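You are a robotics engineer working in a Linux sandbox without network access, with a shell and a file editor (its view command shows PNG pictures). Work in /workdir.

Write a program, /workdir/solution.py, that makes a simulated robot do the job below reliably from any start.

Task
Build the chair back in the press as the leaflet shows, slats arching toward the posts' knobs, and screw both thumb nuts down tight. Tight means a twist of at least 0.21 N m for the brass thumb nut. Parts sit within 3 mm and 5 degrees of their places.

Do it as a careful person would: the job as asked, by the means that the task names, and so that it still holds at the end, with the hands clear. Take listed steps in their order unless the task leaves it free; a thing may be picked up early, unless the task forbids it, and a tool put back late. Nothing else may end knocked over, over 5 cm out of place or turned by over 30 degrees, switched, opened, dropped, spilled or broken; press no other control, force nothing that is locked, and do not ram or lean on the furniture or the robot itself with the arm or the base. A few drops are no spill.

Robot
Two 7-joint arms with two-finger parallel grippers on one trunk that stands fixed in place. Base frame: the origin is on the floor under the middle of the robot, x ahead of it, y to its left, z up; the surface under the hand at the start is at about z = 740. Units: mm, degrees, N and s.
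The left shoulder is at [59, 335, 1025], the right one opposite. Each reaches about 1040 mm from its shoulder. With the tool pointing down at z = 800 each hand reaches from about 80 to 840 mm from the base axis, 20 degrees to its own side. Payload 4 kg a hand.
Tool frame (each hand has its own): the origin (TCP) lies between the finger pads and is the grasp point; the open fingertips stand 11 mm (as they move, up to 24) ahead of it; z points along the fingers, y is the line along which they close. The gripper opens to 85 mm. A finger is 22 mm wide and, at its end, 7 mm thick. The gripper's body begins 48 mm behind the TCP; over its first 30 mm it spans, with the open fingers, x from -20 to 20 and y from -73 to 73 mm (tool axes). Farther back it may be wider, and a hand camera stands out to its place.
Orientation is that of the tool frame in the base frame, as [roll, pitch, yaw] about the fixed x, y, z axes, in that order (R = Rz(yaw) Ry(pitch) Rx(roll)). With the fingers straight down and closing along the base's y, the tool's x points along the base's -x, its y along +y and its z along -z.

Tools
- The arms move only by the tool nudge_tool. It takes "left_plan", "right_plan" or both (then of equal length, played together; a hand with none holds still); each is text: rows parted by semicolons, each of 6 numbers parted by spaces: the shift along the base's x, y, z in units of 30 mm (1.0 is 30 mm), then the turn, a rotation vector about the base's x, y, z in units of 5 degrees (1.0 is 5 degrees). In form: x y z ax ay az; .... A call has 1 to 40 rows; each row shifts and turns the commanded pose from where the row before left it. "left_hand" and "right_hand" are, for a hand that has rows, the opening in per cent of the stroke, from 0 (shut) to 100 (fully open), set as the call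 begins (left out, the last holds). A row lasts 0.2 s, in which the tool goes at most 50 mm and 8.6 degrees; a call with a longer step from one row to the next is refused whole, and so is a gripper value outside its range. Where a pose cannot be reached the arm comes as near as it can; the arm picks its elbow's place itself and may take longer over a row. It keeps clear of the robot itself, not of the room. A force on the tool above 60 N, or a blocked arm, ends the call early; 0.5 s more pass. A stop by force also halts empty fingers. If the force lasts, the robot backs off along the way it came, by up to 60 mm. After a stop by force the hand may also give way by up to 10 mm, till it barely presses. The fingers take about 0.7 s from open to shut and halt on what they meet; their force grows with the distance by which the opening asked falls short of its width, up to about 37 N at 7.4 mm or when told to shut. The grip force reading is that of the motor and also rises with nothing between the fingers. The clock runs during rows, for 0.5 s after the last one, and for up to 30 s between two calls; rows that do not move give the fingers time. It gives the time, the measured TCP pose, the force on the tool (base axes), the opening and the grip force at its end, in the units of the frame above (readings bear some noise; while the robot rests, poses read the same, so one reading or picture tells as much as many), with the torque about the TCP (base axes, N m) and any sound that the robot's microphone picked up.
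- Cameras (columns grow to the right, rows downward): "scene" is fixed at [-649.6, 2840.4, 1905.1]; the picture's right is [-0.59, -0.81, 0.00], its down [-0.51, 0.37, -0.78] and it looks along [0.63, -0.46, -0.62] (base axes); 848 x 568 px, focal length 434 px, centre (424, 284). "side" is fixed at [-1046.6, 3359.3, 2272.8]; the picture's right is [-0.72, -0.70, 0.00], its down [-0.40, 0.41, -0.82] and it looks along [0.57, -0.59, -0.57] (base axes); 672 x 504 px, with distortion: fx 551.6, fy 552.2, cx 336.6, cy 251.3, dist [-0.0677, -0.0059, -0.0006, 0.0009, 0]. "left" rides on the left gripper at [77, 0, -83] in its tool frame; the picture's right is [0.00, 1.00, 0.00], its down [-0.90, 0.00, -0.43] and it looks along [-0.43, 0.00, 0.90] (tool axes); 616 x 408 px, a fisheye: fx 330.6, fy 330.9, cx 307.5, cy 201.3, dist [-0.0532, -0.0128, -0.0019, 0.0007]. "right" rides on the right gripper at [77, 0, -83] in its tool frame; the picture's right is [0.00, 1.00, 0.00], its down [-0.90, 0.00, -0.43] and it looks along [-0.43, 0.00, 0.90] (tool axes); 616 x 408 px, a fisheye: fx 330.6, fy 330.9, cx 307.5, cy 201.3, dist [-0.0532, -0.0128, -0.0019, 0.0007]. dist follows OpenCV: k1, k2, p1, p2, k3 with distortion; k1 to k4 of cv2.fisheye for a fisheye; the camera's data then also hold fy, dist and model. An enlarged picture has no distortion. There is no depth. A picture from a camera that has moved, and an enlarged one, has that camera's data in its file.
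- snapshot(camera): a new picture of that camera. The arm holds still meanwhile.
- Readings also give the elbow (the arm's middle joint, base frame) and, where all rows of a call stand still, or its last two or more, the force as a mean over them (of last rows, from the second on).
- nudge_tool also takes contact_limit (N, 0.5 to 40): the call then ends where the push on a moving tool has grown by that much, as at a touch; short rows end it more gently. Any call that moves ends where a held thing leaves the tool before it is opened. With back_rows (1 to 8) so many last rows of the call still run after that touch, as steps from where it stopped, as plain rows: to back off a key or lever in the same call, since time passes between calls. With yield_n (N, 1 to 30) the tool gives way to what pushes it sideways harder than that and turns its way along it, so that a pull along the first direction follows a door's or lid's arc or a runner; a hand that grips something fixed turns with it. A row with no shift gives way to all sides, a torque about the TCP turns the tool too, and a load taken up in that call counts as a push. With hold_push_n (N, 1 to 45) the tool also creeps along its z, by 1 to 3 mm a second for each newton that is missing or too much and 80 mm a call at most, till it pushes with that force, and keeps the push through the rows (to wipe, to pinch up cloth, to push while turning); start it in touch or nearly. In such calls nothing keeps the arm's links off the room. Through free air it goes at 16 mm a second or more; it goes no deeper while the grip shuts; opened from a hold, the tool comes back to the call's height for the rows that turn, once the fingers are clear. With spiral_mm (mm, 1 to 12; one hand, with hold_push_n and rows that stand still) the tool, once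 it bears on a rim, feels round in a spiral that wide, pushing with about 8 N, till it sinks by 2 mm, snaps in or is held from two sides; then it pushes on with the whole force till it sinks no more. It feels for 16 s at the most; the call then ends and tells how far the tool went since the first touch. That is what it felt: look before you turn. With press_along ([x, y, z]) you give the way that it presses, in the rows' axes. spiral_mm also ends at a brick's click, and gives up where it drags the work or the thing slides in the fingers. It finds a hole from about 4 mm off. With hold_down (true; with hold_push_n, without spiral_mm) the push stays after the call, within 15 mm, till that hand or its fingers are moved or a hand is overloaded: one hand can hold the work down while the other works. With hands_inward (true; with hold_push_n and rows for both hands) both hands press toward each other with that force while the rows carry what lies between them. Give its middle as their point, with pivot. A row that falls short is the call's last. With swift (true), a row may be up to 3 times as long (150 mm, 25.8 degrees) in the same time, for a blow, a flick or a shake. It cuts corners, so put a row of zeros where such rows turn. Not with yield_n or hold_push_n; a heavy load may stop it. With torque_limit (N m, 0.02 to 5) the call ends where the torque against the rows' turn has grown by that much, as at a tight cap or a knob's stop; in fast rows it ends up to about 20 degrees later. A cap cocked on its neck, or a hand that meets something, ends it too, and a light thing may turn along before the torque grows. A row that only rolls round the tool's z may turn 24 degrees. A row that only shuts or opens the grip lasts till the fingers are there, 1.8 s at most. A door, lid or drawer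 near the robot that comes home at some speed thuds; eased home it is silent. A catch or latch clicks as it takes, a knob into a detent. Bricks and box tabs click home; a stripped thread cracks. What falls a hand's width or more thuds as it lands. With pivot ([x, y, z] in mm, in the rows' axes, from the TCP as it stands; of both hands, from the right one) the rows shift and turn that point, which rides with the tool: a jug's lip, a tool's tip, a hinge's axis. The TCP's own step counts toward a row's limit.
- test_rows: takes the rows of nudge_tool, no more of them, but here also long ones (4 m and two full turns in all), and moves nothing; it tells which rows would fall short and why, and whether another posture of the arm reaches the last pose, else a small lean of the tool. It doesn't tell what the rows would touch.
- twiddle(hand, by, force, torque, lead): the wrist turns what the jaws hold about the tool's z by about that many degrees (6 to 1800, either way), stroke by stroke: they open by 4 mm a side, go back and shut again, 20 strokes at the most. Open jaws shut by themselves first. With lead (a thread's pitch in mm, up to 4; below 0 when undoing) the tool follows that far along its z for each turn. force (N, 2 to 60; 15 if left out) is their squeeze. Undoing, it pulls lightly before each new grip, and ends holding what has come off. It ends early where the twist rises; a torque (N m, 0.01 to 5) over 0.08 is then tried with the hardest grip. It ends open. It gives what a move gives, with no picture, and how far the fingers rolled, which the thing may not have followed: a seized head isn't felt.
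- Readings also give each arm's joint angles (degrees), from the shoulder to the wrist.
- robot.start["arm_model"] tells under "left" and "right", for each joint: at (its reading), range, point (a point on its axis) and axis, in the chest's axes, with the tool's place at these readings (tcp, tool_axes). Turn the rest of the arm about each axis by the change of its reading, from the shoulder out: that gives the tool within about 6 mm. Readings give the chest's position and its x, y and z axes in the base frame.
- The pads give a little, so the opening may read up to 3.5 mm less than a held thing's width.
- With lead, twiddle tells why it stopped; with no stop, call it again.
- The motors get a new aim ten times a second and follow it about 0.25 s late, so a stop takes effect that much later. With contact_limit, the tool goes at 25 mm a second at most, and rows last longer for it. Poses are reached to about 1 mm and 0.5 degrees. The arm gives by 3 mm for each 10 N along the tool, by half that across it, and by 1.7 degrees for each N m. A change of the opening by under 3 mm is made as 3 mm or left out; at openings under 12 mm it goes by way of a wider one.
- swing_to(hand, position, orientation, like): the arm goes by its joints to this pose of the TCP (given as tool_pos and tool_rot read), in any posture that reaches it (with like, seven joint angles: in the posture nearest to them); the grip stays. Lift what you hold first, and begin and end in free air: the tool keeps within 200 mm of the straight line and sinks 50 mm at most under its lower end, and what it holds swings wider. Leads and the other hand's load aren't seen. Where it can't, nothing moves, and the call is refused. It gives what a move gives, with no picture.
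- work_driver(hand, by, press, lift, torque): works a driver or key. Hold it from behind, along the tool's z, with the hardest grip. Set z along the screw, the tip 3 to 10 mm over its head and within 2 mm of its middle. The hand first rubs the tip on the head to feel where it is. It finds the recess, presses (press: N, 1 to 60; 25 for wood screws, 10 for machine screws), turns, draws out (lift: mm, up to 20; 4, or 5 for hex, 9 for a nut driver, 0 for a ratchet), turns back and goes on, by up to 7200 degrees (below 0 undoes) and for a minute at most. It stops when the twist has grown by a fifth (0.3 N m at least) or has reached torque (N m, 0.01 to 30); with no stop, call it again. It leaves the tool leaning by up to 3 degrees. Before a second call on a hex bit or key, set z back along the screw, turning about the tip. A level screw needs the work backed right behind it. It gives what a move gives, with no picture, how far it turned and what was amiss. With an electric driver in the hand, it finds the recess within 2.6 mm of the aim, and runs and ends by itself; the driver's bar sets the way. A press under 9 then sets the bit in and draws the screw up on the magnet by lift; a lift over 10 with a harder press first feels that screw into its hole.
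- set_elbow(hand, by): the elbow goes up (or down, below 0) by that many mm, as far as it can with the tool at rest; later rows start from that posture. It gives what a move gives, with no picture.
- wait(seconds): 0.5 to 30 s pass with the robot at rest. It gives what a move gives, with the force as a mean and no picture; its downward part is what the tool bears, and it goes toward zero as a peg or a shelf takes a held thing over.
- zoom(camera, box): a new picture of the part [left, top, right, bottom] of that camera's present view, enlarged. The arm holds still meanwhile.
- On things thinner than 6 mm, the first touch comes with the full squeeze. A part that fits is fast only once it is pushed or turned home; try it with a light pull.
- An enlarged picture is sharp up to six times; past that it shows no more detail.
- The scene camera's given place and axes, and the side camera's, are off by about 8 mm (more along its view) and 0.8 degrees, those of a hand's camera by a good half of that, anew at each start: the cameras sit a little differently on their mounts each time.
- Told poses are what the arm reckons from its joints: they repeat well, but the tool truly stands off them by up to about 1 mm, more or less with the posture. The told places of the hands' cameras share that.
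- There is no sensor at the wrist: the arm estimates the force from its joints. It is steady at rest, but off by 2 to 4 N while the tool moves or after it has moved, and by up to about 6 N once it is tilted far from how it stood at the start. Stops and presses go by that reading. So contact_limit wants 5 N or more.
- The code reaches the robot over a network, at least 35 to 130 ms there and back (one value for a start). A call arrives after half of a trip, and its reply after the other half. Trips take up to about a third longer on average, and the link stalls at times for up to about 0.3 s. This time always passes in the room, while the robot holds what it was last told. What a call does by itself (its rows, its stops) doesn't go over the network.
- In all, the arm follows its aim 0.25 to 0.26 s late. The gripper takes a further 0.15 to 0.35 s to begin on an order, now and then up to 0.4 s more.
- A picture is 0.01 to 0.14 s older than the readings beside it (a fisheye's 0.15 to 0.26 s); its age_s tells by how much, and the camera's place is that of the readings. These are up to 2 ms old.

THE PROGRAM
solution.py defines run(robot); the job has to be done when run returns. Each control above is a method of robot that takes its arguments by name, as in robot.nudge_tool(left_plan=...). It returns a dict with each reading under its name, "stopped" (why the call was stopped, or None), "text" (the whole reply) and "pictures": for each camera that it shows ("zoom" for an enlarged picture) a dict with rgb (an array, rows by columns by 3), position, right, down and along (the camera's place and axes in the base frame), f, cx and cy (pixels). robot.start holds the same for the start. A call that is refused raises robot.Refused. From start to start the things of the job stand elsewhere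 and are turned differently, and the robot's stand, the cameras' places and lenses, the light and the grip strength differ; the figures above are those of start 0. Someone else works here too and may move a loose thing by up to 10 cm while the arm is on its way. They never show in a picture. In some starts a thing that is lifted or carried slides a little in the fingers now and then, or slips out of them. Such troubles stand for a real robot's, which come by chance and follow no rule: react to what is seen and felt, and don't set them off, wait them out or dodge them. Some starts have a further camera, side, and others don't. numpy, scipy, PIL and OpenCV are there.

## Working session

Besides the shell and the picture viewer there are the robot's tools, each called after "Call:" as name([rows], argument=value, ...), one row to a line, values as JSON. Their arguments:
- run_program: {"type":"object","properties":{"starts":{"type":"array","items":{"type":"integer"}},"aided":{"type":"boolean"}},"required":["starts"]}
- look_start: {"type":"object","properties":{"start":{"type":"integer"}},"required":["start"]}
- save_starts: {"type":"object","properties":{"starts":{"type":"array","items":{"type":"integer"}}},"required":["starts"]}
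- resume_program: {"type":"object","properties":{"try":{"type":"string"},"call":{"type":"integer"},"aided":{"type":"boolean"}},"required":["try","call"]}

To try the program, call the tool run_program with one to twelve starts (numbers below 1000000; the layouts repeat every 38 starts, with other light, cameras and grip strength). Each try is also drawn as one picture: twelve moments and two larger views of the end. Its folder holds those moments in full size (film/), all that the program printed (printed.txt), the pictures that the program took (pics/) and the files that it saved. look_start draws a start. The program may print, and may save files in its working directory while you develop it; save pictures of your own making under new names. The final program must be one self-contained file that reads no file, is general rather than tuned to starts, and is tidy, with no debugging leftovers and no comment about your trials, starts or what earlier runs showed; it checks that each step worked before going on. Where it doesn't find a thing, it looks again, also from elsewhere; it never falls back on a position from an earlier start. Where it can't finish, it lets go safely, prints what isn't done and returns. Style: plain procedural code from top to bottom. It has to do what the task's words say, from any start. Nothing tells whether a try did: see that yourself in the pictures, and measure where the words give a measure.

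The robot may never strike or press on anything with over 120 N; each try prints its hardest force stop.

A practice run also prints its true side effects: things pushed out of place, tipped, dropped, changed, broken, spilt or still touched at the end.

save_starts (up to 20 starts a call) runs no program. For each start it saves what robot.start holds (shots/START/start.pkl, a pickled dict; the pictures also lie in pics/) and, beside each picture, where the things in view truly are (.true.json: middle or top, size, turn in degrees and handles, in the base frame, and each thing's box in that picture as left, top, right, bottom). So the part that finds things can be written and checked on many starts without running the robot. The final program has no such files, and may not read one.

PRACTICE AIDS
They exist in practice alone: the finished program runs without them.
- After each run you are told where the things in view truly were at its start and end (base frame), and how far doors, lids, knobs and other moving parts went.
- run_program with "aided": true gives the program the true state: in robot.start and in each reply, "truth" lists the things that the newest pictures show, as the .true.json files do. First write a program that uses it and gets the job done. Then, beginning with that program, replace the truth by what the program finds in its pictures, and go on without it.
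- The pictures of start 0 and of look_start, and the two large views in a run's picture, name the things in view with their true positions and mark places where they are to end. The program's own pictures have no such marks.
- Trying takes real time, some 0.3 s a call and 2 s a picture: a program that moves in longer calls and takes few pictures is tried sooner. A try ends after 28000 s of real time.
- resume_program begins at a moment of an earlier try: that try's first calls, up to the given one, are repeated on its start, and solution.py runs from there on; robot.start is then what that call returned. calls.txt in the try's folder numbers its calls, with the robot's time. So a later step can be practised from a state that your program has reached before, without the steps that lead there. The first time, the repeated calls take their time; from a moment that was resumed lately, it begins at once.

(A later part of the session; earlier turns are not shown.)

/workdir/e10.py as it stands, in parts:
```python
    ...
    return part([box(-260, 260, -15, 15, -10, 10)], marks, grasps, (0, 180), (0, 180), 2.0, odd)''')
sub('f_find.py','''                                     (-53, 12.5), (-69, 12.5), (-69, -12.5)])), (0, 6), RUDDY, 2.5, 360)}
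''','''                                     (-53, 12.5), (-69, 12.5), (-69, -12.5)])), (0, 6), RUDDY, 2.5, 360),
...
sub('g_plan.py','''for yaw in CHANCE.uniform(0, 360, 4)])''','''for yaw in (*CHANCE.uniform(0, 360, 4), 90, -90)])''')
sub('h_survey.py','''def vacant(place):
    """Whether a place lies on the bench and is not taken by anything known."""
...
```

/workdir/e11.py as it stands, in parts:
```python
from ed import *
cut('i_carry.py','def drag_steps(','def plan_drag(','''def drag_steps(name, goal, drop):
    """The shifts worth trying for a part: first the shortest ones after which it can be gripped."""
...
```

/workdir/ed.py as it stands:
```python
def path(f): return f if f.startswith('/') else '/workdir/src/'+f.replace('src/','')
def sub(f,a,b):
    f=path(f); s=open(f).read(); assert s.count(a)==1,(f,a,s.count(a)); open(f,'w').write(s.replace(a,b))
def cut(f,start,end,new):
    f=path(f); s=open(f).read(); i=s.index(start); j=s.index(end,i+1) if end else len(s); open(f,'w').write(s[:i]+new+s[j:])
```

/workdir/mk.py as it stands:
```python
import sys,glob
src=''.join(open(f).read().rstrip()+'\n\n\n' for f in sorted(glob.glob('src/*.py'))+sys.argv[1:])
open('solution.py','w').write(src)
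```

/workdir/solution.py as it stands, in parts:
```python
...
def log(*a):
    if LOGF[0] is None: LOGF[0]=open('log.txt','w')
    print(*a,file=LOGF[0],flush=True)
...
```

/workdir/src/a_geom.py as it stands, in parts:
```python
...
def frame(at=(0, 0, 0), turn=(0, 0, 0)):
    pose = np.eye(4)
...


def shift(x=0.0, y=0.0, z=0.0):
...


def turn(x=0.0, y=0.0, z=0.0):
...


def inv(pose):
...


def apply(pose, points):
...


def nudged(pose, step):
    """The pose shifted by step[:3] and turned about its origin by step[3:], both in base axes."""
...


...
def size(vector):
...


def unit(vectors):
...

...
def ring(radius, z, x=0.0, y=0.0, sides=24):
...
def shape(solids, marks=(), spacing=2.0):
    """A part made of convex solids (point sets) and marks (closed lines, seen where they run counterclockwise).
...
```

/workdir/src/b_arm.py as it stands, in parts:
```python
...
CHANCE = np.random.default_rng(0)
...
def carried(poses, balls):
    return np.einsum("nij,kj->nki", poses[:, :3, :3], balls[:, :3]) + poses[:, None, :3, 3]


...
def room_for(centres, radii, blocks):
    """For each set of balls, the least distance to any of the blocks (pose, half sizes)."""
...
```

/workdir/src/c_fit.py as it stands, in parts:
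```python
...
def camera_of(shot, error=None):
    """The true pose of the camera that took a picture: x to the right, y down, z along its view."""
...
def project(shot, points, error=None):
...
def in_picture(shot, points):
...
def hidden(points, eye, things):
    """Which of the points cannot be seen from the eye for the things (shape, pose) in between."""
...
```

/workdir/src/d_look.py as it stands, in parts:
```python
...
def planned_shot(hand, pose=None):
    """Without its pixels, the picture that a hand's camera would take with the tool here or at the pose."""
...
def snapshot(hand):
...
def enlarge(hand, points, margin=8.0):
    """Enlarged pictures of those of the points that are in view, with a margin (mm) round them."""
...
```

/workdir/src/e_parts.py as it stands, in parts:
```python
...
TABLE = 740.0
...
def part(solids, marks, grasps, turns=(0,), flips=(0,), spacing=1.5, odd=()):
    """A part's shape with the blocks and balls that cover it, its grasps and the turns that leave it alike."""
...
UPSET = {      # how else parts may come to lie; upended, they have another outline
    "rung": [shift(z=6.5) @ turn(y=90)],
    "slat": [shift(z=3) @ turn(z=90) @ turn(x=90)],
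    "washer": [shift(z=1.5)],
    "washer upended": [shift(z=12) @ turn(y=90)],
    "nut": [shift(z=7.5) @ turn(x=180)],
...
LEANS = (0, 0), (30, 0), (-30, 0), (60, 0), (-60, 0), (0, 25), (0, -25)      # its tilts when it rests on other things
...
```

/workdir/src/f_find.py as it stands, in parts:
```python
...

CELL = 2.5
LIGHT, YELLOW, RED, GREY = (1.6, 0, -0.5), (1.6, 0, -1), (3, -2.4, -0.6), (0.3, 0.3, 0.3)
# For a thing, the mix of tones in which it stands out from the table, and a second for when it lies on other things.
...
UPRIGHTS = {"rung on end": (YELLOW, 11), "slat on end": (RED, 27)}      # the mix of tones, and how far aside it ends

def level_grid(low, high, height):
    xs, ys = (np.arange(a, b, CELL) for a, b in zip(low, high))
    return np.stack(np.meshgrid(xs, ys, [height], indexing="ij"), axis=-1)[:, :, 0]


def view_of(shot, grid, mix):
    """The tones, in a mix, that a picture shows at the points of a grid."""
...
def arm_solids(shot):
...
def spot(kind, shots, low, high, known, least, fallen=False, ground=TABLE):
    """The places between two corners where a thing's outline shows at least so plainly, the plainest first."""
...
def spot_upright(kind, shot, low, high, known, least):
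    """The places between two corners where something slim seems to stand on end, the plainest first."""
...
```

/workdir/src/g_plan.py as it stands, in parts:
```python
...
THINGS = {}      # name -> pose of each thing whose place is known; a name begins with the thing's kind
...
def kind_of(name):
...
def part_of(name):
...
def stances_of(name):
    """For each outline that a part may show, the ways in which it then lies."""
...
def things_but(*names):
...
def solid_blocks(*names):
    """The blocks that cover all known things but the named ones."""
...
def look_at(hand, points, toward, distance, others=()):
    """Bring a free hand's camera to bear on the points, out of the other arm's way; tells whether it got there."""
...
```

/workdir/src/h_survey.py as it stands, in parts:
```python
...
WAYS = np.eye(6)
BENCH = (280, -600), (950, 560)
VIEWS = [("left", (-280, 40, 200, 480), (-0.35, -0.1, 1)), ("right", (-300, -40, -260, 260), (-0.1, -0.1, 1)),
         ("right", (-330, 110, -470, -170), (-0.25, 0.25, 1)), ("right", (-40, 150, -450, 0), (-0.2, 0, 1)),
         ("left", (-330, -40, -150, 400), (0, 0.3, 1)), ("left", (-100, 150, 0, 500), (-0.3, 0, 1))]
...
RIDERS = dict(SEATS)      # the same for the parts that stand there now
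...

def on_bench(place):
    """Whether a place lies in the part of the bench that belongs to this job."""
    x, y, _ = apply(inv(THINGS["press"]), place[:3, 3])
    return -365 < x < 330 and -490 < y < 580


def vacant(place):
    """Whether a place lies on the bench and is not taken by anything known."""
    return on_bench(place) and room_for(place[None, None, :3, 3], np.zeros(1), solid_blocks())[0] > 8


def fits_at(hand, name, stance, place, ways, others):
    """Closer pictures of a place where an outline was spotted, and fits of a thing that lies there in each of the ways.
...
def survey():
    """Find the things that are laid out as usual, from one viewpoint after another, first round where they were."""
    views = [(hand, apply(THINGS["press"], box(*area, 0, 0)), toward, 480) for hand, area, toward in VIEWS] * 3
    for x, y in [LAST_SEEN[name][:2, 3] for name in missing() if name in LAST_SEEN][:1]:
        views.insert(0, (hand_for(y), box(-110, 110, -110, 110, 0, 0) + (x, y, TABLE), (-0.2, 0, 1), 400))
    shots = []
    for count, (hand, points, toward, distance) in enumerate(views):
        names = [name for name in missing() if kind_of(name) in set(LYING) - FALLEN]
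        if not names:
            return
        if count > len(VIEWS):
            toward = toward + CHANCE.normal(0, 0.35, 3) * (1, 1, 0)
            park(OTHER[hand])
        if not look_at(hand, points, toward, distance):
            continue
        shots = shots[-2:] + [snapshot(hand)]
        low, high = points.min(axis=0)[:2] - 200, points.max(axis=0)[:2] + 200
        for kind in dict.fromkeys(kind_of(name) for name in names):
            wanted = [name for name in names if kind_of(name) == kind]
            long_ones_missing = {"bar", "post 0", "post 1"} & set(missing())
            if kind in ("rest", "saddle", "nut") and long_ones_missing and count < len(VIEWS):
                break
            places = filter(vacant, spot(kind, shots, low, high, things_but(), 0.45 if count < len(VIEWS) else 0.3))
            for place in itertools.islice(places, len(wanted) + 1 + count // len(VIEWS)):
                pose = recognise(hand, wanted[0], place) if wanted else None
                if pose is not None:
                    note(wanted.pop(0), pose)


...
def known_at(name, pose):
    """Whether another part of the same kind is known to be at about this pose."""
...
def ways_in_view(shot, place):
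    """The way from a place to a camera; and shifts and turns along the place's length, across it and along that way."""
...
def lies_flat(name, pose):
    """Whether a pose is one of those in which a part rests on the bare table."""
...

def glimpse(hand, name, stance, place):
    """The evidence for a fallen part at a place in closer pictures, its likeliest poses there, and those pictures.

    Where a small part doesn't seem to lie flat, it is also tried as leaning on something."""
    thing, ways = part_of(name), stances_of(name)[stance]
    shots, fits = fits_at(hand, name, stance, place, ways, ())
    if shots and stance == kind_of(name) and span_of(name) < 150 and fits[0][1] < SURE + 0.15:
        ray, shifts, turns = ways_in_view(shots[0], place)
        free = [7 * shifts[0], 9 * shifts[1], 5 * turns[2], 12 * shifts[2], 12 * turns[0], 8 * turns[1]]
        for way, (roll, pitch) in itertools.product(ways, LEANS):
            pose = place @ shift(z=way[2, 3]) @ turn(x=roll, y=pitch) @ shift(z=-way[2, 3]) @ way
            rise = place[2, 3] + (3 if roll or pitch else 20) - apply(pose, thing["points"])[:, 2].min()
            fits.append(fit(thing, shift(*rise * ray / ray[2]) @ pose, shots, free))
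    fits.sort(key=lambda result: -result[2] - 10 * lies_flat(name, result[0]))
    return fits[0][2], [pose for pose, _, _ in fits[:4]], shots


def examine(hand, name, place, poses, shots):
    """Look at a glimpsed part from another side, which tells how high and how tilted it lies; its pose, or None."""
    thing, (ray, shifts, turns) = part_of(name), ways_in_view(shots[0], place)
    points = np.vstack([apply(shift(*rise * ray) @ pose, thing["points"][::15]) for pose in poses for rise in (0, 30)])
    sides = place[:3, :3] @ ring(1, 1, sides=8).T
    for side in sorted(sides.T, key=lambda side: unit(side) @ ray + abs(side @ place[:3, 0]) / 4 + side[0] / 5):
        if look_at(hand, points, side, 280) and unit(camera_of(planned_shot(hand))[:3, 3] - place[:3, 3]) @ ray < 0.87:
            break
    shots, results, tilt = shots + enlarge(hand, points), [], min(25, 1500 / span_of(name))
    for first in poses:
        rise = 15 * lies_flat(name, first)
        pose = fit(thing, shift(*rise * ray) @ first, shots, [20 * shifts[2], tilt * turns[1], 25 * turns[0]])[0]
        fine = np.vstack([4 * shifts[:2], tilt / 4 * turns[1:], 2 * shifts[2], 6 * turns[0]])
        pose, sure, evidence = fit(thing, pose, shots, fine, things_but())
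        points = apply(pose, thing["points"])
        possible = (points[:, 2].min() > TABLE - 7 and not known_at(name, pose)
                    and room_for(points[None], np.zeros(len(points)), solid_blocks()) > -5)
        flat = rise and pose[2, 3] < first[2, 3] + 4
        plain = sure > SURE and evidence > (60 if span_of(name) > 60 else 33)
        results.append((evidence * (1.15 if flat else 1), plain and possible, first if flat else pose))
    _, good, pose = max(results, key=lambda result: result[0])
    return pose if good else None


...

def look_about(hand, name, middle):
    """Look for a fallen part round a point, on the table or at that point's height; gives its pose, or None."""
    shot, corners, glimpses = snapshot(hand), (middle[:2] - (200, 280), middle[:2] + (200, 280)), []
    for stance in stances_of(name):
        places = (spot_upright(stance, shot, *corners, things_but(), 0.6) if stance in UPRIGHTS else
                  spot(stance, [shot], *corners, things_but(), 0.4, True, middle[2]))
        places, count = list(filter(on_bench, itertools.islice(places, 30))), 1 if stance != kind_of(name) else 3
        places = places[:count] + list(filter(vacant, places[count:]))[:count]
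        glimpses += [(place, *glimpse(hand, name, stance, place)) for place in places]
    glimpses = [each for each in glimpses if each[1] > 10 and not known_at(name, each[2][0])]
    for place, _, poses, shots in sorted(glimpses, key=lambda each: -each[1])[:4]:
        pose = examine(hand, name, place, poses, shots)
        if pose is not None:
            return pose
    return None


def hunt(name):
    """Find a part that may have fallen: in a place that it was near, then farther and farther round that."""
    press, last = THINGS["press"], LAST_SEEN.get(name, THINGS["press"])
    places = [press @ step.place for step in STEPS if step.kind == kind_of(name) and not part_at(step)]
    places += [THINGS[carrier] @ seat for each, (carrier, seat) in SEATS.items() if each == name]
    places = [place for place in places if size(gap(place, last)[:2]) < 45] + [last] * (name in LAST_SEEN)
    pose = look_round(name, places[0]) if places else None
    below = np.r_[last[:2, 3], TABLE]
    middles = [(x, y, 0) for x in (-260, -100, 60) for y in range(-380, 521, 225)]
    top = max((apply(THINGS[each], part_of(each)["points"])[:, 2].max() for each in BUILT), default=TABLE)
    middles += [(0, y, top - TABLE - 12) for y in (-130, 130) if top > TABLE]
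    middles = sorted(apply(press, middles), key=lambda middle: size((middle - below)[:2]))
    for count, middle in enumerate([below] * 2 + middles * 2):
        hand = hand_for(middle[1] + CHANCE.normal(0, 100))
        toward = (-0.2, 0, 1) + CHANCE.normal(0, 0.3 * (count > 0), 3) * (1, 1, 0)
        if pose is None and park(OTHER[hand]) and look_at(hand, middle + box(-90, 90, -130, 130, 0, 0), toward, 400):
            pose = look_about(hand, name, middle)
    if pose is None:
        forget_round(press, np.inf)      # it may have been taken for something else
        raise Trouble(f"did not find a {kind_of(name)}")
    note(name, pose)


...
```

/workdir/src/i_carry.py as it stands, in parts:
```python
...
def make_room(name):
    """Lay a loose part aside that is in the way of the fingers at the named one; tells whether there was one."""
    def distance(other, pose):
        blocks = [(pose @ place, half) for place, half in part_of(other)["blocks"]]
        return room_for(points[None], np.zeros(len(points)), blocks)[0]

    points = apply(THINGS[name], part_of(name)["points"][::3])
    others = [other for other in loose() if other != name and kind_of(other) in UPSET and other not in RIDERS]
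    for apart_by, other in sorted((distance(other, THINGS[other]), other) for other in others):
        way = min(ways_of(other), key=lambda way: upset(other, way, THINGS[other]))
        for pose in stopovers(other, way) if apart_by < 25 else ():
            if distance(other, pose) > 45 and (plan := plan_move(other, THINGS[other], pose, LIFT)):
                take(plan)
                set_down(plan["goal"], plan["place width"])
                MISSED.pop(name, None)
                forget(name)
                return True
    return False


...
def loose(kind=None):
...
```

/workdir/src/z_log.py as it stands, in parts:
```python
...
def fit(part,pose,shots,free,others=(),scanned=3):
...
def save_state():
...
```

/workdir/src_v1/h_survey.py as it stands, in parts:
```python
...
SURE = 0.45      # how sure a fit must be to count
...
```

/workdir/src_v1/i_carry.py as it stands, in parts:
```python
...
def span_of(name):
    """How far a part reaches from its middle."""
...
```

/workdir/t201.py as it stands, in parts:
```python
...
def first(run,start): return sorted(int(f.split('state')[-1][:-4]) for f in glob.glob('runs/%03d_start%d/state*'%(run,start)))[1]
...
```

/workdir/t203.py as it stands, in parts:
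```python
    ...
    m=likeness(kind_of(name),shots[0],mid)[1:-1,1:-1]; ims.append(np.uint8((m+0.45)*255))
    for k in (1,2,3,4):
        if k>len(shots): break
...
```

```bash
cd /workdir && cat > st1.py <<'EOF'
Stick = namedtuple("Stick", "mix least width ground inside")
STICKS = {
    "rung": Stick((-1.2, 6.6, -4), -0.5, 24, ("post", "bar", "rest"), np.linspace((0, 0, -65), (0, 0, 65), 20)),
    "slat": Stick((6.5, -1.75, -3.5), 2.1, 52, (), np.array([(x, 0, z) for z in range(-64, 65, 16)
                                                             for x in (-9, 9 + 12.6 * max(0, np.cos(z / 34)))]))}


def likeness(kind, shot, middle):
    """How much each pixel speaks for a stray stick (above 0) or against one; what is known or hidden tells nothing."""
    stick, grid = STICKS[kind], level_grid(*BENCH, TABLE)[::4, ::4]
    level, table = shot["tone"] @ np.float32(stick.mix), np.median(view_of(shot, grid, stick.mix)[in_picture(shot, grid)])
    span = int(stick.width * shot["f"] / size(camera_of(shot)[:3, 3] - middle)) | 1
    ridge = cv2.morphologyEx(level, cv2.MORPH_TOPHAT, cv2.getStructuringElement(cv2.MORPH_ELLIPSE, (span, span)))
    solids = [apply(pose, points) for part, pose in things_but("leaflet") for points in part["solids"]]
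    solids = [points for points in solids if points[:, 2].max() > TABLE + 62] + arm_solids(shot)
    solids += [apply(THINGS[name], part_of(name)["points"]) for name in THINGS if kind_of(name) in (kind, *stick.ground)]
    known = np.zeros(ridge.shape, np.uint8)
    for points in solids:
        if in_picture(shot, points).any():
            cv2.fillConvexPoly(known, cv2.convexHull(project(shot, points).clip(-3000, 3000).astype(np.int32)), 1)
    votes = np.minimum(ridge, level - table - stick.least).clip(0, 1) - 0.45
    return np.pad(votes * (1 - cv2.dilate(known, np.ones((4, 4)))), 1)


def spot_stick(kind, shots, middle):
    """Poses, in any stance, in which a rung or slat round a point would show in all of the pictures; the best first."""
    def support(points):
        total = 0.0
        for shot, votes in zip(shots, maps):
            column, row = np.moveaxis((project(shot, points) + 1.5).clip(0, np.add(shot["size"], 1)).astype(int), -1, 0)
            total = total + votes[row, column]
        return total

    maps, blocks = [likeness(kind, shot, middle) for shot in shots], solid_blocks()
    seeds = np.r_[middle[:2], TABLE] + CHANCE.uniform((-200, -280, 2), (200, 280, 110), (400000, 3))
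    x, y, _ = apply(inv(THINGS["press"]), seeds).T
    seeds = seeds[(x > -365) & (y > -490) & (y < 545)]
    seeds = seeds[np.argsort(-support(seeds))[:1500]]
    for _ in range(3):
        places, spins = np.repeat(seeds, 20, axis=0), Rotation.random(20 * len(seeds), CHANCE)
        for spread in (7, 5, 4, 3, 2, 1, 0):
            points = np.einsum("nij,kj->nki", spins.as_matrix(), STICKS[kind].inside) + places[:, None]
            worth = support(points).mean(axis=1) - np.maximum(0, TABLE - points[..., 2].min(axis=1)) / 10
            best = np.argsort(-worth)[:400]
            worth = worth[best] + np.minimum(0, room_for(points[best], np.zeros(points.shape[1]), blocks) + 2) / 10
            best = np.repeat(best[np.argsort(-worth)[:100]], 30)
            steps = CHANCE.normal(0, spread, (len(best), 6)) * (np.arange(len(best)) % 30 > 0)[:, None]
            places = places[best] + steps[:, :3]
            spins = spins[best] * Rotation.from_rotvec(steps[:, 3:] * (1.2, 1.2, 5), degrees=True)
        yield frame(places[0], spins[0].as_rotvec(degrees=True)), worth.max()
        seeds = seeds[np.linalg.norm(seeds - places[0], axis=1) > 60]
        if not len(seeds):
            return
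EOF
sed -i 's/for k in (1,2,3,4):/for k in (2,3,4):/' t203.py; python3 t203.py
```

```text
56 141 rung 1 2 1.10 d[-2 -2 -2] ax[-0.1 -0.   1. ] | 1.09 d[76 46 -8] ax[ 0.4  0.1 -0.9] 0.8s
56 141 rung 1 3 1.65 d[-1 -2 11] ax[ 0. -0. -1.] | 1.25 d[100  57  -7] ax[-0.4  0.1  0.9] 1.0s
56 141 rung 1 4 2.08 d[-2 -1  6] ax[ 0.  -0.1 -1. ] | 1.49 d[  88 -296  -21] ax[-0.2  0.9  0.5] 1.1s
56 148 slat 0 2 0.77 d[ 6 -3 -1] ax[0.  1.  0.1] | 0.36 d[-10  41  42] ax[ 0.3  0.1 -0.9] 0.6s
56 148 slat 0 3 1.12 d[6 2 0] ax[ 0.  -1.  -0.2] | 0.72 d[-5 22 27] ax[-0.3  0.6  0.7] 0.8s
56 148 slat 0 4 1.16 d[6 3 0] ax[ 0.  -1.  -0.2] | 0.44 d[-6 31 28] ax[-0.2  0.7  0.6] 1.0s
56 154 slat 1 2 0.59 d[-3  4 13] ax[-0.1  1.   0.1] | 0.14 d[-16   4  72] ax[-0.3  0.3  0.9] 0.8s
56 154 slat 1 3 0.92 d[ 0 -3  5] ax[-0.1  1.   0. ] | 0.18 d[ 137 -332  104] ax[-0.   0.4 -0.9] 1.0s
56 154 slat 1 4 1.30 d[-2  1 11] ax[-0.1  1.   0.1] | 0.52 d[-20  33  60] ax[-0.2 -0.   1. ] 1.1s
57 141 slat 2 2 1.10 d[-8  5 41] ax[-0.8  0.2  0.5] | 1.10 d[25  5 -3] ax[ 0.9 -0.2 -0.3] 0.6s
57 141 slat 2 3 1.65 d[ 9  1 -1] ax[-1.   0.1  0.3] | 1.50 d[-2  0 32] ax[-0.9  0.1  0.5] 0.7s
57 141 slat 2 4 2.20 d[12  5  1] ax[ 0.9 -0.1 -0.3] | 2.06 d[-24   9  18] ax[-0.2  0.2 -1. ] 0.9s
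57 148 slat 0 2 0.41 d[  9  -7 -16] ax[ 0.2 -0.3 -0.9] | 0.00 d[230 204  19] ax[ 0.7 -0.7  0.1] 0.6s
57 148 slat 0 3 0.74 d[6 5 6] ax[-0.1  0.1  1. ] | 0.17 d[ 29 -12 -28] ax[-0.6  0.2  0.7] 0.7s
57 148 slat 0 4 1.02 d[ 6 -1  7] ax[0. 0. 1.] | 0.19 d[-78 239 -31] ax[ 0.   0.8 -0.5] 0.9s
57 159 rung 1 2 1.07 d[ 6 -2  1] ax[ 0.4 -0.1 -0.9] | 0.75 d[ 47 100 -64] ax[ 1.   0.3 -0. ] 0.7s
57 159 rung 1 3 1.46 d[3 0 0] ax[ 0.4 -0.1 -0.9] | 0.79 d[  57 -277  -12] ax[0.  0.3 0.9] 0.9s
57 159 rung 1 4 1.89 d[3 1 1] ax[-0.4  0.1  0.9] | 1.19 d[ 45  98 -58] ax[-1.  -0.3 -0. ] 1.0s
57 161 rung 1 2 0.90 d[ 44 197 -34] ax[ 0.4  0.6 -0.6] | 0.90 d[ 12 159  -7] ax[-0.4 -0.6  0.7] 0.6s
57 161 rung 1 3 1.00 d[-69 171 -29] ax[ 0.1  0.3 -0.9] | 0.91 d[ 46 214 -43] ax[-0.5 -0.5  0.7] 0.8s
57 161 rung 1 4 1.33 d[ 55 241 -64] ax[-0.4 -0.8  0.3] | 1.27 d[ 44 201 -48] ax[-0.5 -0.7  0.6] 1.0s
56 152 rung 1 2 0.72 d[  16 -138   54] ax[-0.2  0.7  0.7] | 0.55 d[-159 -227   95] ax[0.2 0.8 0.6] 0.8s
56 152 rung 1 3 1.10 d[-157 -238   87] ax[0.2 0.8 0.6] | 1.10 d[-171 -303   54] ax[0.2 0.8 0.6] 1.0s
56 152 rung 1 4 1.04 d[ 3 11 34] ax[ 0.1 -0.8 -0.6] | 1.03 d[-171 -345   28] ax[-0.1 -0.8 -0.5] 1.2s
56 156 rung 2 2 1.08 d[-9 34 47] ax[-0.3 -0.5  0.8] | 0.84 d[-20 -44  52] ax[-0.3 -0.3  0.9] 0.7s
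56 156 rung 2 3 1.22 d[1 0 1] ax[-0.1 -1.  -0.1] | 1.06 d[-11  35  51] ax[ 0.3  0.4 -0.9] 0.8s
56 156 rung 2 4 1.77 d[ 1 -1  2] ax[0.1 1.  0.1] | 1.45 d[-9 32 47] ax[ 0.3  0.5 -0.8] 1.0s
56 149 slat 0 2 0.75 d[ -2 -56  62] ax[-0.  -0.3  1. ] | 0.54 d[  0 -68  10] ax[-0.1  1.  -0. ] 0.8s
56 149 slat 0 3 0.98 d[ -4 -81  59] ax[-0.2 -0.3  0.9] | 0.97 d[ -19 -128  138] ax[-0.2  0.1  1. ] 0.9s
56 149 slat 0 4 1.53 d[-10 -81  59] ax[ 0.1  0.4 -0.9] | 1.38 d[ -18 -116  118] ax[ 0.1 -0.3 -1. ] 1.0s
```

View /workdir/v/a.png

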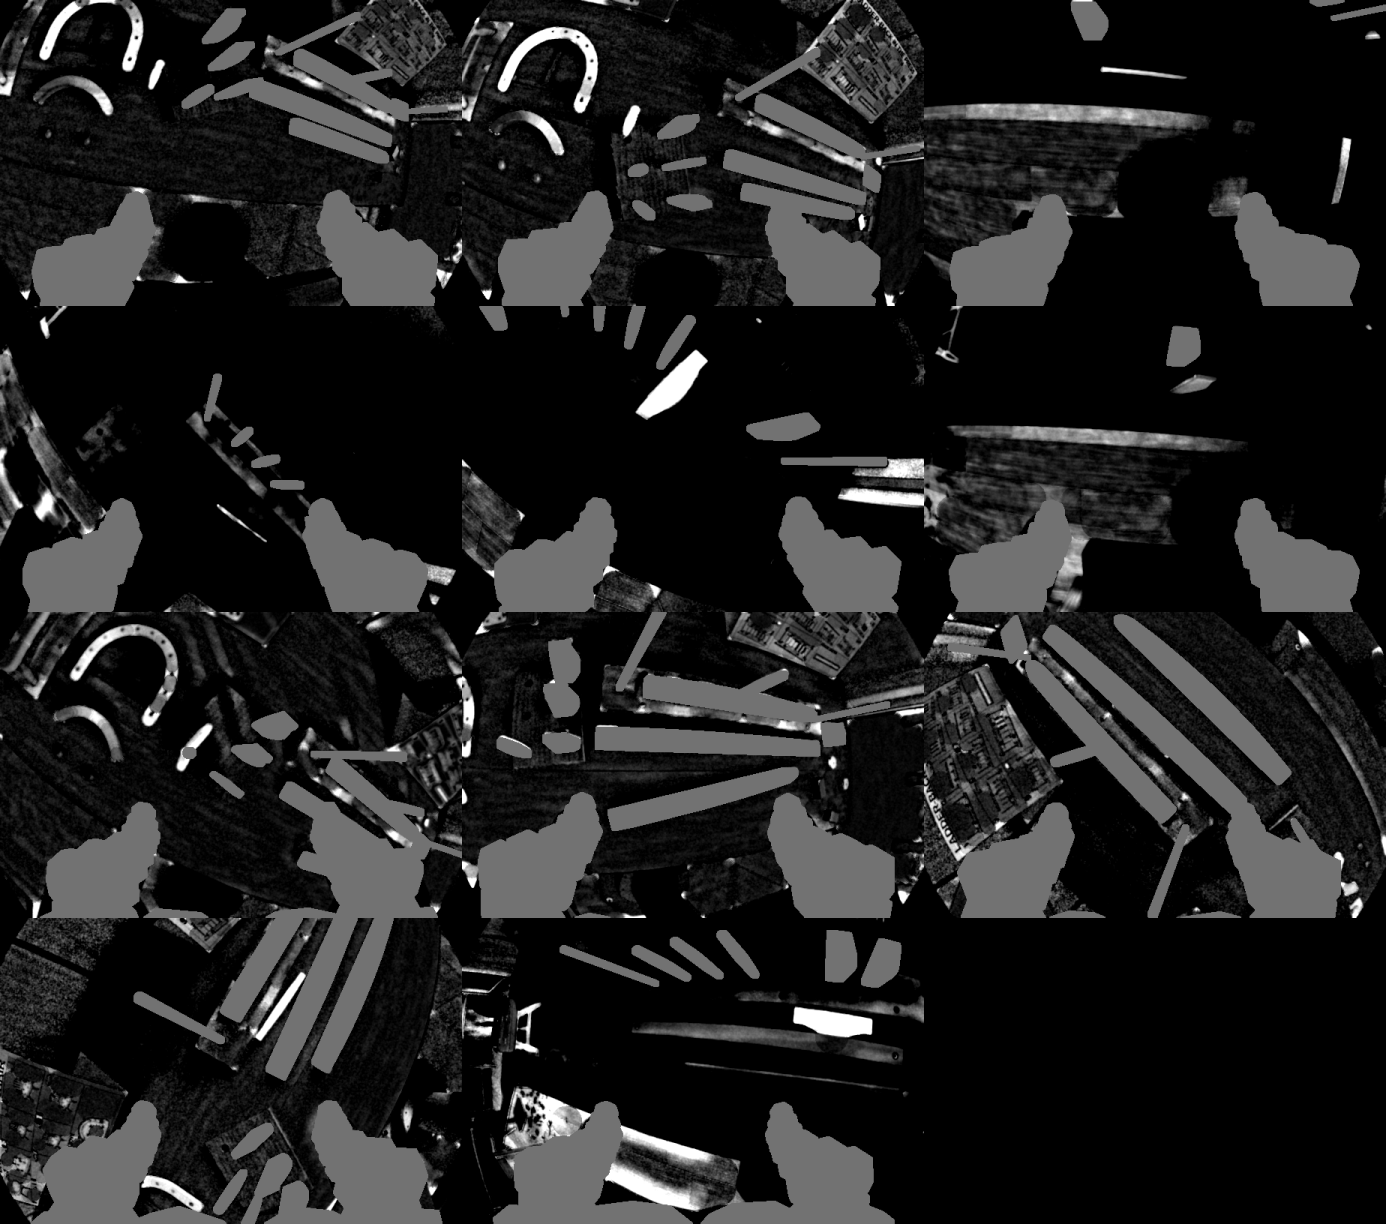

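```bash
cd /workdir && rm -rf src_bak10 && cp -r src src_bak10 && cat >> src/f_find.py <<'EOF'


# How a rung or slat shows by its colour: the mix of tones, by how much that exceeds the table's, a width above its
# own, the other kinds that look like it, and points that fill it.
Stick = namedtuple("Stick", "mix least width similar inside")
STICKS = {
    "rung": Stick((-1.2, 6.6, -4), -0.5, 24, ("post", "bar", "rest"), np.linspace((0, 0, -65), (0, 0, 65), 20)),
    "slat": Stick((6.5, -1.75, -3.5), 2.1, 52, (), np.array([(x, 0, z) for z in range(-64, 65, 16)
                                                             for x in (-9, 9 + 12.6 * max(0, np.cos(z / 34)))]))}


def likeness(kind, shot, middle):
    """How much each pixel speaks for a stray stick (above 0) or against one; what is known or hidden tells nothing."""
    stick, grid = STICKS[kind], level_grid(*BENCH, TABLE)[::4, ::4]
    level = shot["tone"] @ np.float32(stick.mix) - np.median(view_of(shot, grid, stick.mix)[in_picture(shot, grid)])
    span = int(stick.width * shot["f"] / size(camera_of(shot)[:3, 3] - middle)) | 1
    ridge = cv2.morphologyEx(level, cv2.MORPH_TOPHAT, cv2.getStructuringElement(cv2.MORPH_ELLIPSE, (span, span)))
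    solids = [apply(pose, points) for part, pose in things_but("leaflet") for points in part["solids"]]
    solids = [points for points in solids if points[:, 2].max() > TABLE + 62] + arm_solids(shot)
    solids += [apply(pose, part_of(name)["points"]) for name, pose in THINGS.items()
               if kind_of(name) in (kind, *stick.similar)]
    known = np.zeros(ridge.shape, np.uint8)
    for points in solids:
        if in_picture(shot, points).any():
            cv2.fillConvexPoly(known, cv2.convexHull(project(shot, points).clip(-3000, 3000).astype(np.int32)), 1)
    votes = np.minimum(ridge, level - stick.least).clip(0, 1) - 0.45
    return np.pad(votes * (1 - cv2.dilate(known, np.ones((4, 4)))), 1)


def spot_stick(kind, shots, middle):
    """Rough poses, in any stance, in which a rung or slat round a point would show in the pictures; the best first."""
    def support(points):
        pixels = [(project(shot, points) + 1.5).clip(0, np.add(shot["size"], 1)).astype(int) for shot in shots]
        return np.mean([votes[each[..., 1], each[..., 0]] for votes, each in zip(maps, pixels)], axis=0)

    maps, blocks = [likeness(kind, shot, middle) for shot in shots], solid_blocks()
    seeds = np.r_[middle[:2], TABLE] + CHANCE.uniform((-200, -280, 2), (200, 280, 130), (400000, 3))
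    seeds = seeds[on_bench(seeds)]
    seeds = seeds[np.argsort(-support(seeds))[:1500]]
    while len(seeds):
        places, spins = np.repeat(seeds, 20, axis=0), Rotation.random(20 * len(seeds), CHANCE)
        for spread in (7, 5, 4, 3, 2, 1, 0):
            points = np.einsum("nij,kj->nki", spins.as_matrix(), STICKS[kind].inside) + places[:, None]
            worth = support(points).mean(axis=1) - np.maximum(0, TABLE - points[..., 2].min(axis=1)) / 30
            best = np.argsort(-worth)[:400]
            worth = worth[best] + np.minimum(0, room_for(points[best], np.zeros(points.shape[1]), blocks) + 2) / 30
            best = np.repeat(best[np.argsort(-worth)[:100]], 30)
            steps = CHANCE.normal(0, spread, (len(best), 6)) * (np.arange(len(best)) % 30 > 0)[:, None]
            places = places[best] + steps[:, :3]
            spins = spins[best] * Rotation.from_rotvec(steps[:, 3:] * (1.2, 1.2, 5), degrees=True)
        if worth.max() < 0.12:
            return
        yield frame(places[0], spins[0].as_rotvec(degrees=True))
        seeds = seeds[np.linalg.norm(seeds - places[0], axis=1) > 60]
EOF
cat > e1.py <<'EOF'
from ed import *
sub('h_survey.py','''def on_bench(place):
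    """Whether a place lies in the part of the bench that belongs to this job."""
    x, y, _ = apply(inv(THINGS["press"]), place[:3, 3])
    return -365 < x < 330 and -490 < y < 580


''','')
sub('f_find.py','''def level_grid(''','''def on_bench(points):
    """Whether points lie in the part of the bench that belongs to this job."""
    x, y, _ = apply(inv(THINGS["press"]), points).T
    return (-365 < x) & (x < 330) & (-490 < y) & (y < 580)


def level_grid(''')
sub('h_survey.py','BENCH = (280, -600), (950, 560)\n','')
sub('f_find.py','CELL = 2.5\n','BENCH = (280, -600), (950, 560)\nCELL = 2.5\n')
sub('h_survey.py','return on_bench(place) and','return on_bench(place[:3, 3]) and')
cut('h_survey.py','def glimpse(hand','    shots, results, tilt = shots + enlarge','''def fits_in_view(name, place, poses, shots, others=()):
    """Fits of a part to pictures from one side, from each of the poses; its length runs along the place's."""
    _, shifts, turns = ways_in_view(shots[0], place)
    free = [8 * shifts[0], 9 * shifts[1], 6 * turns[2], 12 * shifts[2], 12 * turns[0], 8 * turns[1]]
    return [fit(part_of(name), pose, shots, free, others) for pose in poses]


def glimpse(hand, name, stance, place):
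    """A closer look for a fallen part: the place, the evidence there, the part's likeliest poses, and the pictures.

    Where a small part doesn't seem to lie flat, it is also tried as leaning on something."""
    ways, poses = stances_of(name)[stance], []
    shots, fits = fits_at(hand, name, stance, place, ways, ())
    if shots and stance == kind_of(name) and span_of(name) < 150 and fits[0][1] < SURE + 0.15:
        ray = ways_in_view(shots[0], place)[0]
        for way, (roll, pitch) in itertools.product(ways, LEANS):
            pose = place @ shift(z=way[2, 3]) @ turn(x=roll, y=pitch) @ shift(z=-way[2, 3]) @ way
            rise = place[2, 3] + (3 if roll or pitch else 20) - apply(pose, part_of(name)["points"])[:, 2].min()
            poses.append(shift(*rise * ray / ray[2]) @ pose)
        fits += fits_in_view(name, place, poses, shots)
    fits.sort(key=lambda result: -result[2] - 10 * lies_flat(name, result[0]))
    return place, fits[0][2], [pose for pose, _, _ in fits[:4]], shots


def glimpse_stick(hand, name, guess):
    """The same for a rung or slat whose pose has been guessed from its colour."""
    place, shots = guess @ turn(y=90), enlarge(hand, apply(guess, part_of(name)["points"][::7]), 22)
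    if not shots:
        return place, 0, [], shots
    rolls, (_, _, turns) = range(0, 360, 20 if kind_of(name) == "slat" else 360), ways_in_view(shots[0], place)
    poses = [nudged(guess @ shift(3) @ turn(z=roll) @ shift(-3), tilt * turns[1] + spin * turns[2])
             for roll in rolls for tilt in (-12, 0, 12) for spin in (-5, 5)]
    fits = sorted(fits_in_view(name, place, poses, shots, things_but()), key=lambda result: -result[2])
    return fits[0][0] @ turn(y=90), fits[0][2], [pose for pose, _, _ in fits[:6]], shots


def examine(hand, name, place, poses, shots):
    """Look at a glimpsed part from another side, which tells how high and how tilted it lies; its pose, or None."""
    def drawback(side):
        screened = hidden(points, place[:3, 3] + 280 * side, things_but()).mean()
        return side @ ray + abs(side @ place[:3, 0]) / 3 + side[0] / 4 + screened

    thing, (ray, shifts, turns) = part_of(name), ways_in_view(shots[0], place)
    points = np.vstack([apply(shift(*rise * ray) @ pose, thing["points"][::15]) for pose in poses for rise in (0, 30)])
    for side in sorted(unit(ring(1, 1, sides=10)), key=drawback):
        if look_at(hand, points, side, 280) and unit(camera_of(planned_shot(hand))[:3, 3] - place[:3, 3]) @ ray < 0.87:
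            break
''')
cut('h_survey.py','def look_about(','def hunt(','''def look_about(hand, name, middle, shots):
    """Look for a fallen part round a point that the last of the pictures shows; gives its pose, or None.

    Its outline is sought on the table or at that point's height, and its colour in all of the pictures together."""
    corners, glimpses = (middle[:2] - (200, 280), middle[:2] + (200, 280)), []
    for stance in stances_of(name):
        places = (spot_upright(stance, shots[-1], *corners, things_but(), 0.6) if stance in UPRIGHTS else
                  spot(stance, shots[-1:], *corners, things_but(), 0.4, True, middle[2]))
        places = [place for place in itertools.islice(places, 30) if on_bench(place[:3, 3])]
        count = 3 if stance == kind_of(name) else 1
        places = places[:count] + list(filter(vacant, places[count:]))[:count]
        glimpses += [glimpse(hand, name, stance, place) for place in places]
    if kind_of(name) in STICKS and len(shots) > 1:
        guesses = itertools.islice(spot_stick(kind_of(name), shots, middle), 3)
        glimpses += [glimpse_stick(hand, name, guess) for guess in guesses]
    glimpses = [each for each in glimpses if each[1] > 10 and not known_at(name, each[2][0])]
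    for place, _, poses, close in sorted(glimpses, key=lambda each: -each[1])[:4]:
        pose = examine(hand, name, place, poses, close)
        if pose is not None:
            return pose
    return None


''')
sub('h_survey.py','''    for count, middle in enumerate([below] * 2 + middles * 2):
''','''    shots = []
    for count, middle in enumerate([below] * 3 + middles * 2):
''')
sub('h_survey.py','CHANCE.normal(0, 0.3 * (count > 0), 3)','CHANCE.normal(0, 0.35 * (count > 0), 3)')
sub('h_survey.py','''            pose = look_about(hand, name, middle)
''','''            shots = shots[-3:] + [snapshot(hand)]
            pose = look_about(hand, name, middle, shots)
''')
sub('i_carry.py','''    others = [other for other in loose() if other != name and kind_of(other) in UPSET and other not in RIDERS]
''','''    others = [other for other in loose() if other != name and kind_of(other) in UPSET
              and (other not in RIDERS or points[:, 2].max() > TABLE + 50)]
''')
EOF
python3 e1.py && grep -n "glimpse\|look_about\|examine\|on_bench" src/z_log.py t2*.py | head; sed -n '/^def examine/,/^def look_round/p' src/h_survey.py; python3 fin.py; python3 mk.py xr.py
```

```text
src/z_log.py:65:traced('plan_drag',lambda a,r:'%s %s %s'%(r[0],ps(r[1][1]),r[2])); traced('make_room',lambda a,r:str(r)); traced('go',lambda a,r:a[0]); traced('search'); traced('take'); traced('put'); traced('free_hand'); traced('set_down'); traced('audit'); traced('hunt',lambda a,r:ps(THINGS[a[0]])); traced('look_round',lambda a,r:'none' if r is None else ps(r)); traced('put_back'); traced('goes_in',lambda a,r:str(r)); traced('examine',lambda a,r:'none' if r is None else ps(r)); traced('plan_stopover',lambda a,r:'none' if r is None else ps(r['goal'])); traced('build')
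t200.py:10:            places=list(filter(on_bench,itertools.islice(places,30)))
def examine(hand, name, place, poses, shots):
    """Look at a glimpsed part from another side, which tells how high and how tilted it lies; its pose, or None."""
    def drawback(side):
        screened = hidden(points, place[:3, 3] + 280 * side, things_but()).mean()
        return side @ ray + abs(side @ place[:3, 0]) / 3 + side[0] / 4 + screened

    thing, (ray, shifts, turns) = part_of(name), ways_in_view(shots[0], place)
    points = np.vstack([apply(shift(*rise * ray) @ pose, thing["points"][::15]) for pose in poses for rise in (0, 30)])
    for side in sorted(unit(ring(1, 1, sides=10)), key=drawback):
        if look_at(hand, points, side, 280) and unit(camera_of(planned_shot(hand))[:3, 3] - place[:3, 3]) @ ray < 0.87:
            break
    shots, results, tilt = shots + enlarge(hand, points), [], min(25, 1500 / span_of(name))
    for first in poses:
        rise = 15 * lies_flat(name, first)
        pose = fit(thing, shift(*rise * ray) @ first, shots, [20 * shifts[2], tilt * turns[1], 25 * turns[0]])[0]
        fine = np.vstack([4 * shifts[:2], tilt / 4 * turns[1:], 2 * shifts[2], 6 * turns[0]])
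        pose, sure, evidence = fit(thing, pose, shots, fine, things_but())
        points = apply(pose, thing["points"])
        possible = (points[:, 2].min() > TABLE - 7 and not known_at(name, pose)
                    and room_for(points[None], np.zeros(len(points)), solid_blocks()) > -5)
        flat = rise and pose[2, 3] < first[2, 3] + 4
        plain = sure > SURE and evidence > (60 if span_of(name) > 60 else 33)
        results.append((evidence * (1.15 if flat else 1), plain and possible, first if flat else pose))
    _, good, pose = max(results, key=lambda result: result[0])
    return pose if good else None


def look_round(name, pose):
unused top: ['run']
2490 lines; longest 120
['print(f"Setback with {len(BUILT)} of {len(STEPS)} parts in place: {trouble}.")', 'print(f"Not done: {\', \'.join([*left, \'tightening the nuts\'])} ({trouble}).")', 'print("The chair back is in the press and both thumb nuts are tight.")']
```

```bash
cd /workdir && cp xr.py xr2.py && cat >> xr2.py <<'EOF'
MORE=1; FIRST=[None]
_call2=call
def call(c,**a):
    if FIRST[0] is None: FIRST[0]=NCALL[0]
    if NCALL[0]>=FIRST[0]+220: save_state(); raise SystemExit
    return _call2(c,**a)
EOF
python3 mk.py xr2.py
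```

```text
(no output)
```

Call:
resume_program(try="057_start159", call=135, aided=true)

```text
start 159: the program ran to its end; ended at 374 s after 118 calls; force stops 0; side effects: none; picture: runs/058_start159/film.png
truly, at the start (base frame, mm): ash chair post middle [513.0, -23.0, 754.0], turned -89.0 degrees; ash chair post middle [583.0, -66.0, 754.0], turned -85.0 degrees; short oak rung middle [635.0, 447.0, 818.0], turned -99.0 degrees; short oak rung middle [689.0, 438.0, 818.0], turned -99.0 degrees; short oak rung middle [743.0, 430.0, 818.0], turned -99.0 degrees; arched cherry slat middle [623.0, 376.0, 818.0], turned -99.0 degrees; arched cherry slat middle [677.0, 367.0, 818.0], turned -99.0 degrees; arched cherry slat middle [732.0, 359.0, 818.0], turned -99.0 degrees; walnut saddle block middle [646.0, -318.0, 752.0], turned 59.0 degrees; walnut saddle block middle [554.0, -320.0, 752.0], turned 115.0 degrees; press bar middle [670.0, -4.0, 750.0], turned -90.0 degrees; steel washer middle [753.0, -310.0, 756.0], turned -88.0 degrees; steel washer middle [756.0, -380.0, 756.0], turned -88.0 degrees; brass thumb nut middle [462.0, -127.0, 747.0], turned 89.0 degrees; brass thumb nut middle [826.0, -294.0, 747.0], turned -55.0 degrees
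truly, at the end (base frame, mm): ash chair post middle [753.0, 3.0, 782.0], turned -90.0 degrees; ash chair post middle [583.0, -66.0, 754.0], turned -85.0 degrees; short oak rung middle [753.0, 110.0, 851.0], turned -140.0 degrees; short oak rung middle [631.0, 500.0, 747.0], turned -108.0 degrees; short oak rung middle [753.0, 50.0, 851.0], turned -120.0 degrees; arched cherry slat middle [623.0, 376.0, 818.0], turned -99.0 degrees; arched cherry slat middle [677.0, 367.0, 818.0], turned -99.0 degrees; arched cherry slat middle [732.0, 359.0, 818.0], turned -99.0 degrees; walnut saddle block middle [646.0, -318.0, 752.0], turned 59.0 degrees; walnut saddle block middle [554.0, -320.0, 752.0], turned 115.0 degrees; press bar middle [670.0, -4.0, 750.0], turned -90.0 degrees; steel washer middle [756.0, -380.0, 756.0], turned -88.0 degrees; brass thumb nut middle [462.0, -127.0, 747.0], turned 89.0 degrees; brass thumb nut middle [826.0, -294.0, 747.0], turned -55.0 degrees; parts block middle [683.0, 406.0, 751.0], turned -99.0 degrees; leaflet middle [995.0, -160.0, 873.0], turned -87.0 degrees
Setback with 2 of 15 parts in place: the rung is not where it was.
```

Call:
resume_program(try="057_start141", call=312, aided=true)

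```text
start 141: the program ran to its end; ended at 600 s after 80 calls; force stops 0; side effects: none; picture: runs/059_start141/film.png
truly, at the start (base frame, mm): ash chair post middle [455.0, 35.0, 754.0], turned -98.0 degrees; ash chair post middle [552.0, -75.0, 754.0], turned -92.0 degrees; short oak rung middle [550.0, 364.0, 818.0], turned -66.0 degrees; short oak rung middle [600.0, 387.0, 818.0], turned -66.0 degrees; short oak rung middle [650.0, 409.0, 818.0], turned -66.0 degrees; arched cherry slat middle [579.0, 298.0, 818.0], turned -66.0 degrees; arched cherry slat middle [629.0, 321.0, 818.0], turned -66.0 degrees; arched cherry slat middle [680.0, 343.0, 818.0], turned -66.0 degrees; walnut saddle block middle [489.0, -269.0, 752.0], turned 6.0 degrees; walnut saddle block middle [576.0, -326.0, 752.0], turned -127.0 degrees; press bar middle [611.0, -24.0, 750.0], turned -91.0 degrees; steel washer middle [740.0, -360.0, 756.0], turned -81.0 degrees; steel washer middle [751.0, -429.0, 756.0], turned -81.0 degrees; brass thumb nut middle [589.0, -416.0, 747.0], turned 161.0 degrees; brass thumb nut middle [524.0, -399.0, 747.0], turned -178.0 degrees; parts block middle [614.0, 356.0, 751.0], turned -66.0 degrees
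truly, at the end (base frame, mm): ash chair post middle [703.0, -47.0, 782.0], turned -90.0 degrees; ash chair post middle [552.0, -75.0, 754.0], turned -92.0 degrees; short oak rung middle [703.0, 60.0, 851.0], turned -90.0 degrees; short oak rung middle [703.0, 120.0, 851.0], turned -33.0 degrees; short oak rung middle [703.0, 0.0, 851.0], turned -105.0 degrees; arched cherry slat middle [703.0, -191.0, 851.0], turned -90.0 degrees; arched cherry slat middle [629.0, 321.0, 818.0], turned -68.0 degrees; arched cherry slat middle [703.0, -131.0, 851.0], turned -90.0 degrees; walnut saddle block middle [489.0, -269.0, 752.0], turned 6.0 degrees; walnut saddle block middle [576.0, -326.0, 752.0], turned -127.0 degrees; press bar middle [611.0, -24.0, 750.0], turned -91.0 degrees; steel washer middle [740.0, -360.0, 756.0], turned -81.0 degrees; steel washer middle [751.0, -429.0, 756.0], turned -81.0 degrees; brass thumb nut middle [589.0, -416.0, 747.0], turned 161.0 degrees; brass thumb nut middle [524.0, -399.0, 747.0], turned -178.0 degrees; leaflet middle [935.0, -193.0, 873.0], turned -87.0 degrees
```

```bash
cd /workdir; grep -v "^  fit\|^   #\|route" runs/058_start159/log.txt | cut -c1-200 | head -50; echo ------; grep -v "^  fit\|^   #\|route" runs/059_start141/log.txt | cut -c1-200 | head -30
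```

```text
resume /workdir/runs/057_start159/state135.pkl 4.640000000000007
=== 2 built, at call 135 clock 169 real 190 missing ['rung 1']
 look_at left True cost 2.0 [4.7s]
 look_at right True cost 0.1 [3.0s]
 look_round none [16.1s]
 look_at left True cost 0.1 [4.1s]
 look_at left True cost 4.4 [3.5s]
 look_at left False cost 6.1 [0.5s]
 look_at left True cost 1.5 [6.6s]
 examine none [11.7s]
 look_at left True cost 4.0 [8.8s]
 look_at left True cost 3.6 [6.5s]
 examine none [16.9s]
 look_at left True cost 3.6 [6.3s]
 look_at left True cost 3.7 [1.6s]
 look_at left True cost 1.9 [6.3s]
 look_at left True cost 3.9 [5.3s]
 look_at left True cost 0.0 [7.7s]
 examine none [28.8s]
 look_at left True cost 4.2 [7.6s]
 look_at left True cost 3.7 [4.8s]
 look_at left True cost 2.4 [4.1s]
 look_at left True cost 0.1 [8.0s]
 examine none [26.2s]
 look_at left True cost 0.1 [2.0s]
 look_at left True cost 5.0 [2.7s]
 look_at left True cost 2.7 [4.9s]
 examine (630.6 501.5 746.5 y-20.4 t90.0) [8.9s]
 hunt (630.6 501.5 746.5 y-20.4 t90.0) [146.0s]
 search  [146.0s]
 sits rung 0 False [-118.1  338.   -33.     0.     0.    -9.3] [0.0s]
 sits rung 1 False [-122.4  391.  -104.5   77.8   54.    54.1] [0.0s]
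 sits rung 0 False [-118.1  278.   -33.     0.     0.    -9.3] [0.0s]
 sits rung 1 False [-122.4  331.  -104.5   77.8   54.    54.1] [0.0s]
 sits slat 0 False [-128.5  518.5  -33.     0.     0.    -9.3] [0.0s]
 sits slat 1 False [-74.2 509.6 -33.    0.    0.   -9.3] [0.0s]
 sits slat 2 False [-19.9 500.8 -33.    0.    0.   -9.3] [0.0s]
 sits slat 0 False [-128.5  458.5  -33.     0.     0.    -9.3] [0.0s]
 sits slat 1 False [-74.3 449.6 -33.    0.    0.   -9.3] [0.0s]
 sits slat 2 False [-20.  440.8 -33.    0.    0.   -9.3] [0.0s]
 sits slat 0 False [-128.6  398.5  -33.     0.     0.    -9.3] [0.0s]
 sits slat 1 False [-74.3 389.6 -33.    0.    0.   -9.3] [0.0s]
 sits slat 2 False [-20.  380.8 -33.    0.    0.   -9.3] [0.0s]
 choose_grasp rung 0 left cost 1.3 w10.5/26.5/26.5 pick (632.2 446.5 885.2 y35.7 t25.0) place (749.6 110.5 918.2 y-0.0 t25.0) [0.7s]
 choose_grasp rung 1 none [0.0s]
 go left [3.4s]
  !! take raised Trouble('the rung is not where it was')
  !! build raised Trouble('the rung is not where it was')
=== 2 built, at call 215 clock 304 real 342 missing ['rung 0']
 look_at left True cost 1.2 [4.7s]
------
resume /workdir/runs/057_start141/state312.pkl 0.0
=== 5 built, at call 312 clock 468 real 400 missing ['slat 2']
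 look_at right True cost 0.0 [4.3s]
 look_at left True cost 0.0 [3.8s]
 look_round none [20.7s]
 look_at right True cost 0.1 [2.3s]
 look_at right True cost 0.8 [2.6s]
 look_at right True cost 1.3 [5.0s]
 examine none [9.5s]
 look_at right True cost 1.0 [0.5s]
 examine none [3.1s]
 look_at right True cost 0.0 [5.2s]
 examine none [7.0s]
 look_at right True cost 2.9 [4.9s]
 examine none [6.8s]
 look_at right True cost 0.0 [2.6s]
 look_at right True cost 0.0 [6.0s]
 examine (679.1 -27.2 787.4 y-96.2 t131.1) [7.7s]
 hunt (679.1 -27.2 787.4 y-96.2 t131.1) [120.7s]
 search  [120.7s]
 sits slat 1 False [-76.2 450.3 -33.    0.    0.   23.9] [0.0s]
 sits slat 2 False [ -24.    97.9  -63.6   -3.5 -131.4  -11. ] [0.0s]
 sits slat 1 False [-76.1 390.3 -33.    0.    0.   23.9] [0.0s]
 sits slat 2 False [ -23.9   37.9  -63.6   -3.5 -131.4  -11. ] [0.0s]
 choose_grasp slat 2 none [0.0s]
 choose_grasp slat 2 none [0.0s]
 choose_grasp slat 2 right cost 12.3 w25/41/41 pick (730.6 -39.8 846.0 y-6.3 t6.9) place (693.6 -125.1 929.4 y0.1 t50.0) [0.5s]
 go right [3.6s]
 take  [10.3s]
 go right [9.2s]
```

```bash
cd /workdir && python3 fin.py && cp solution.py final_v2.txt && rm -rf src_bak11 && cp -r src src_bak11 && grep -c "log(" solution.py
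```

```text
unused top: ['run']
2490 lines; longest 120
['print(f"Setback with {len(BUILT)} of {len(STEPS)} parts in place: {trouble}.")', 'print(f"Not done: {\', \'.join([*left, \'tightening the nuts\'])} ({trouble}).")', 'print("The chair back is in the press and both thumb nuts are tight.")']
2
```

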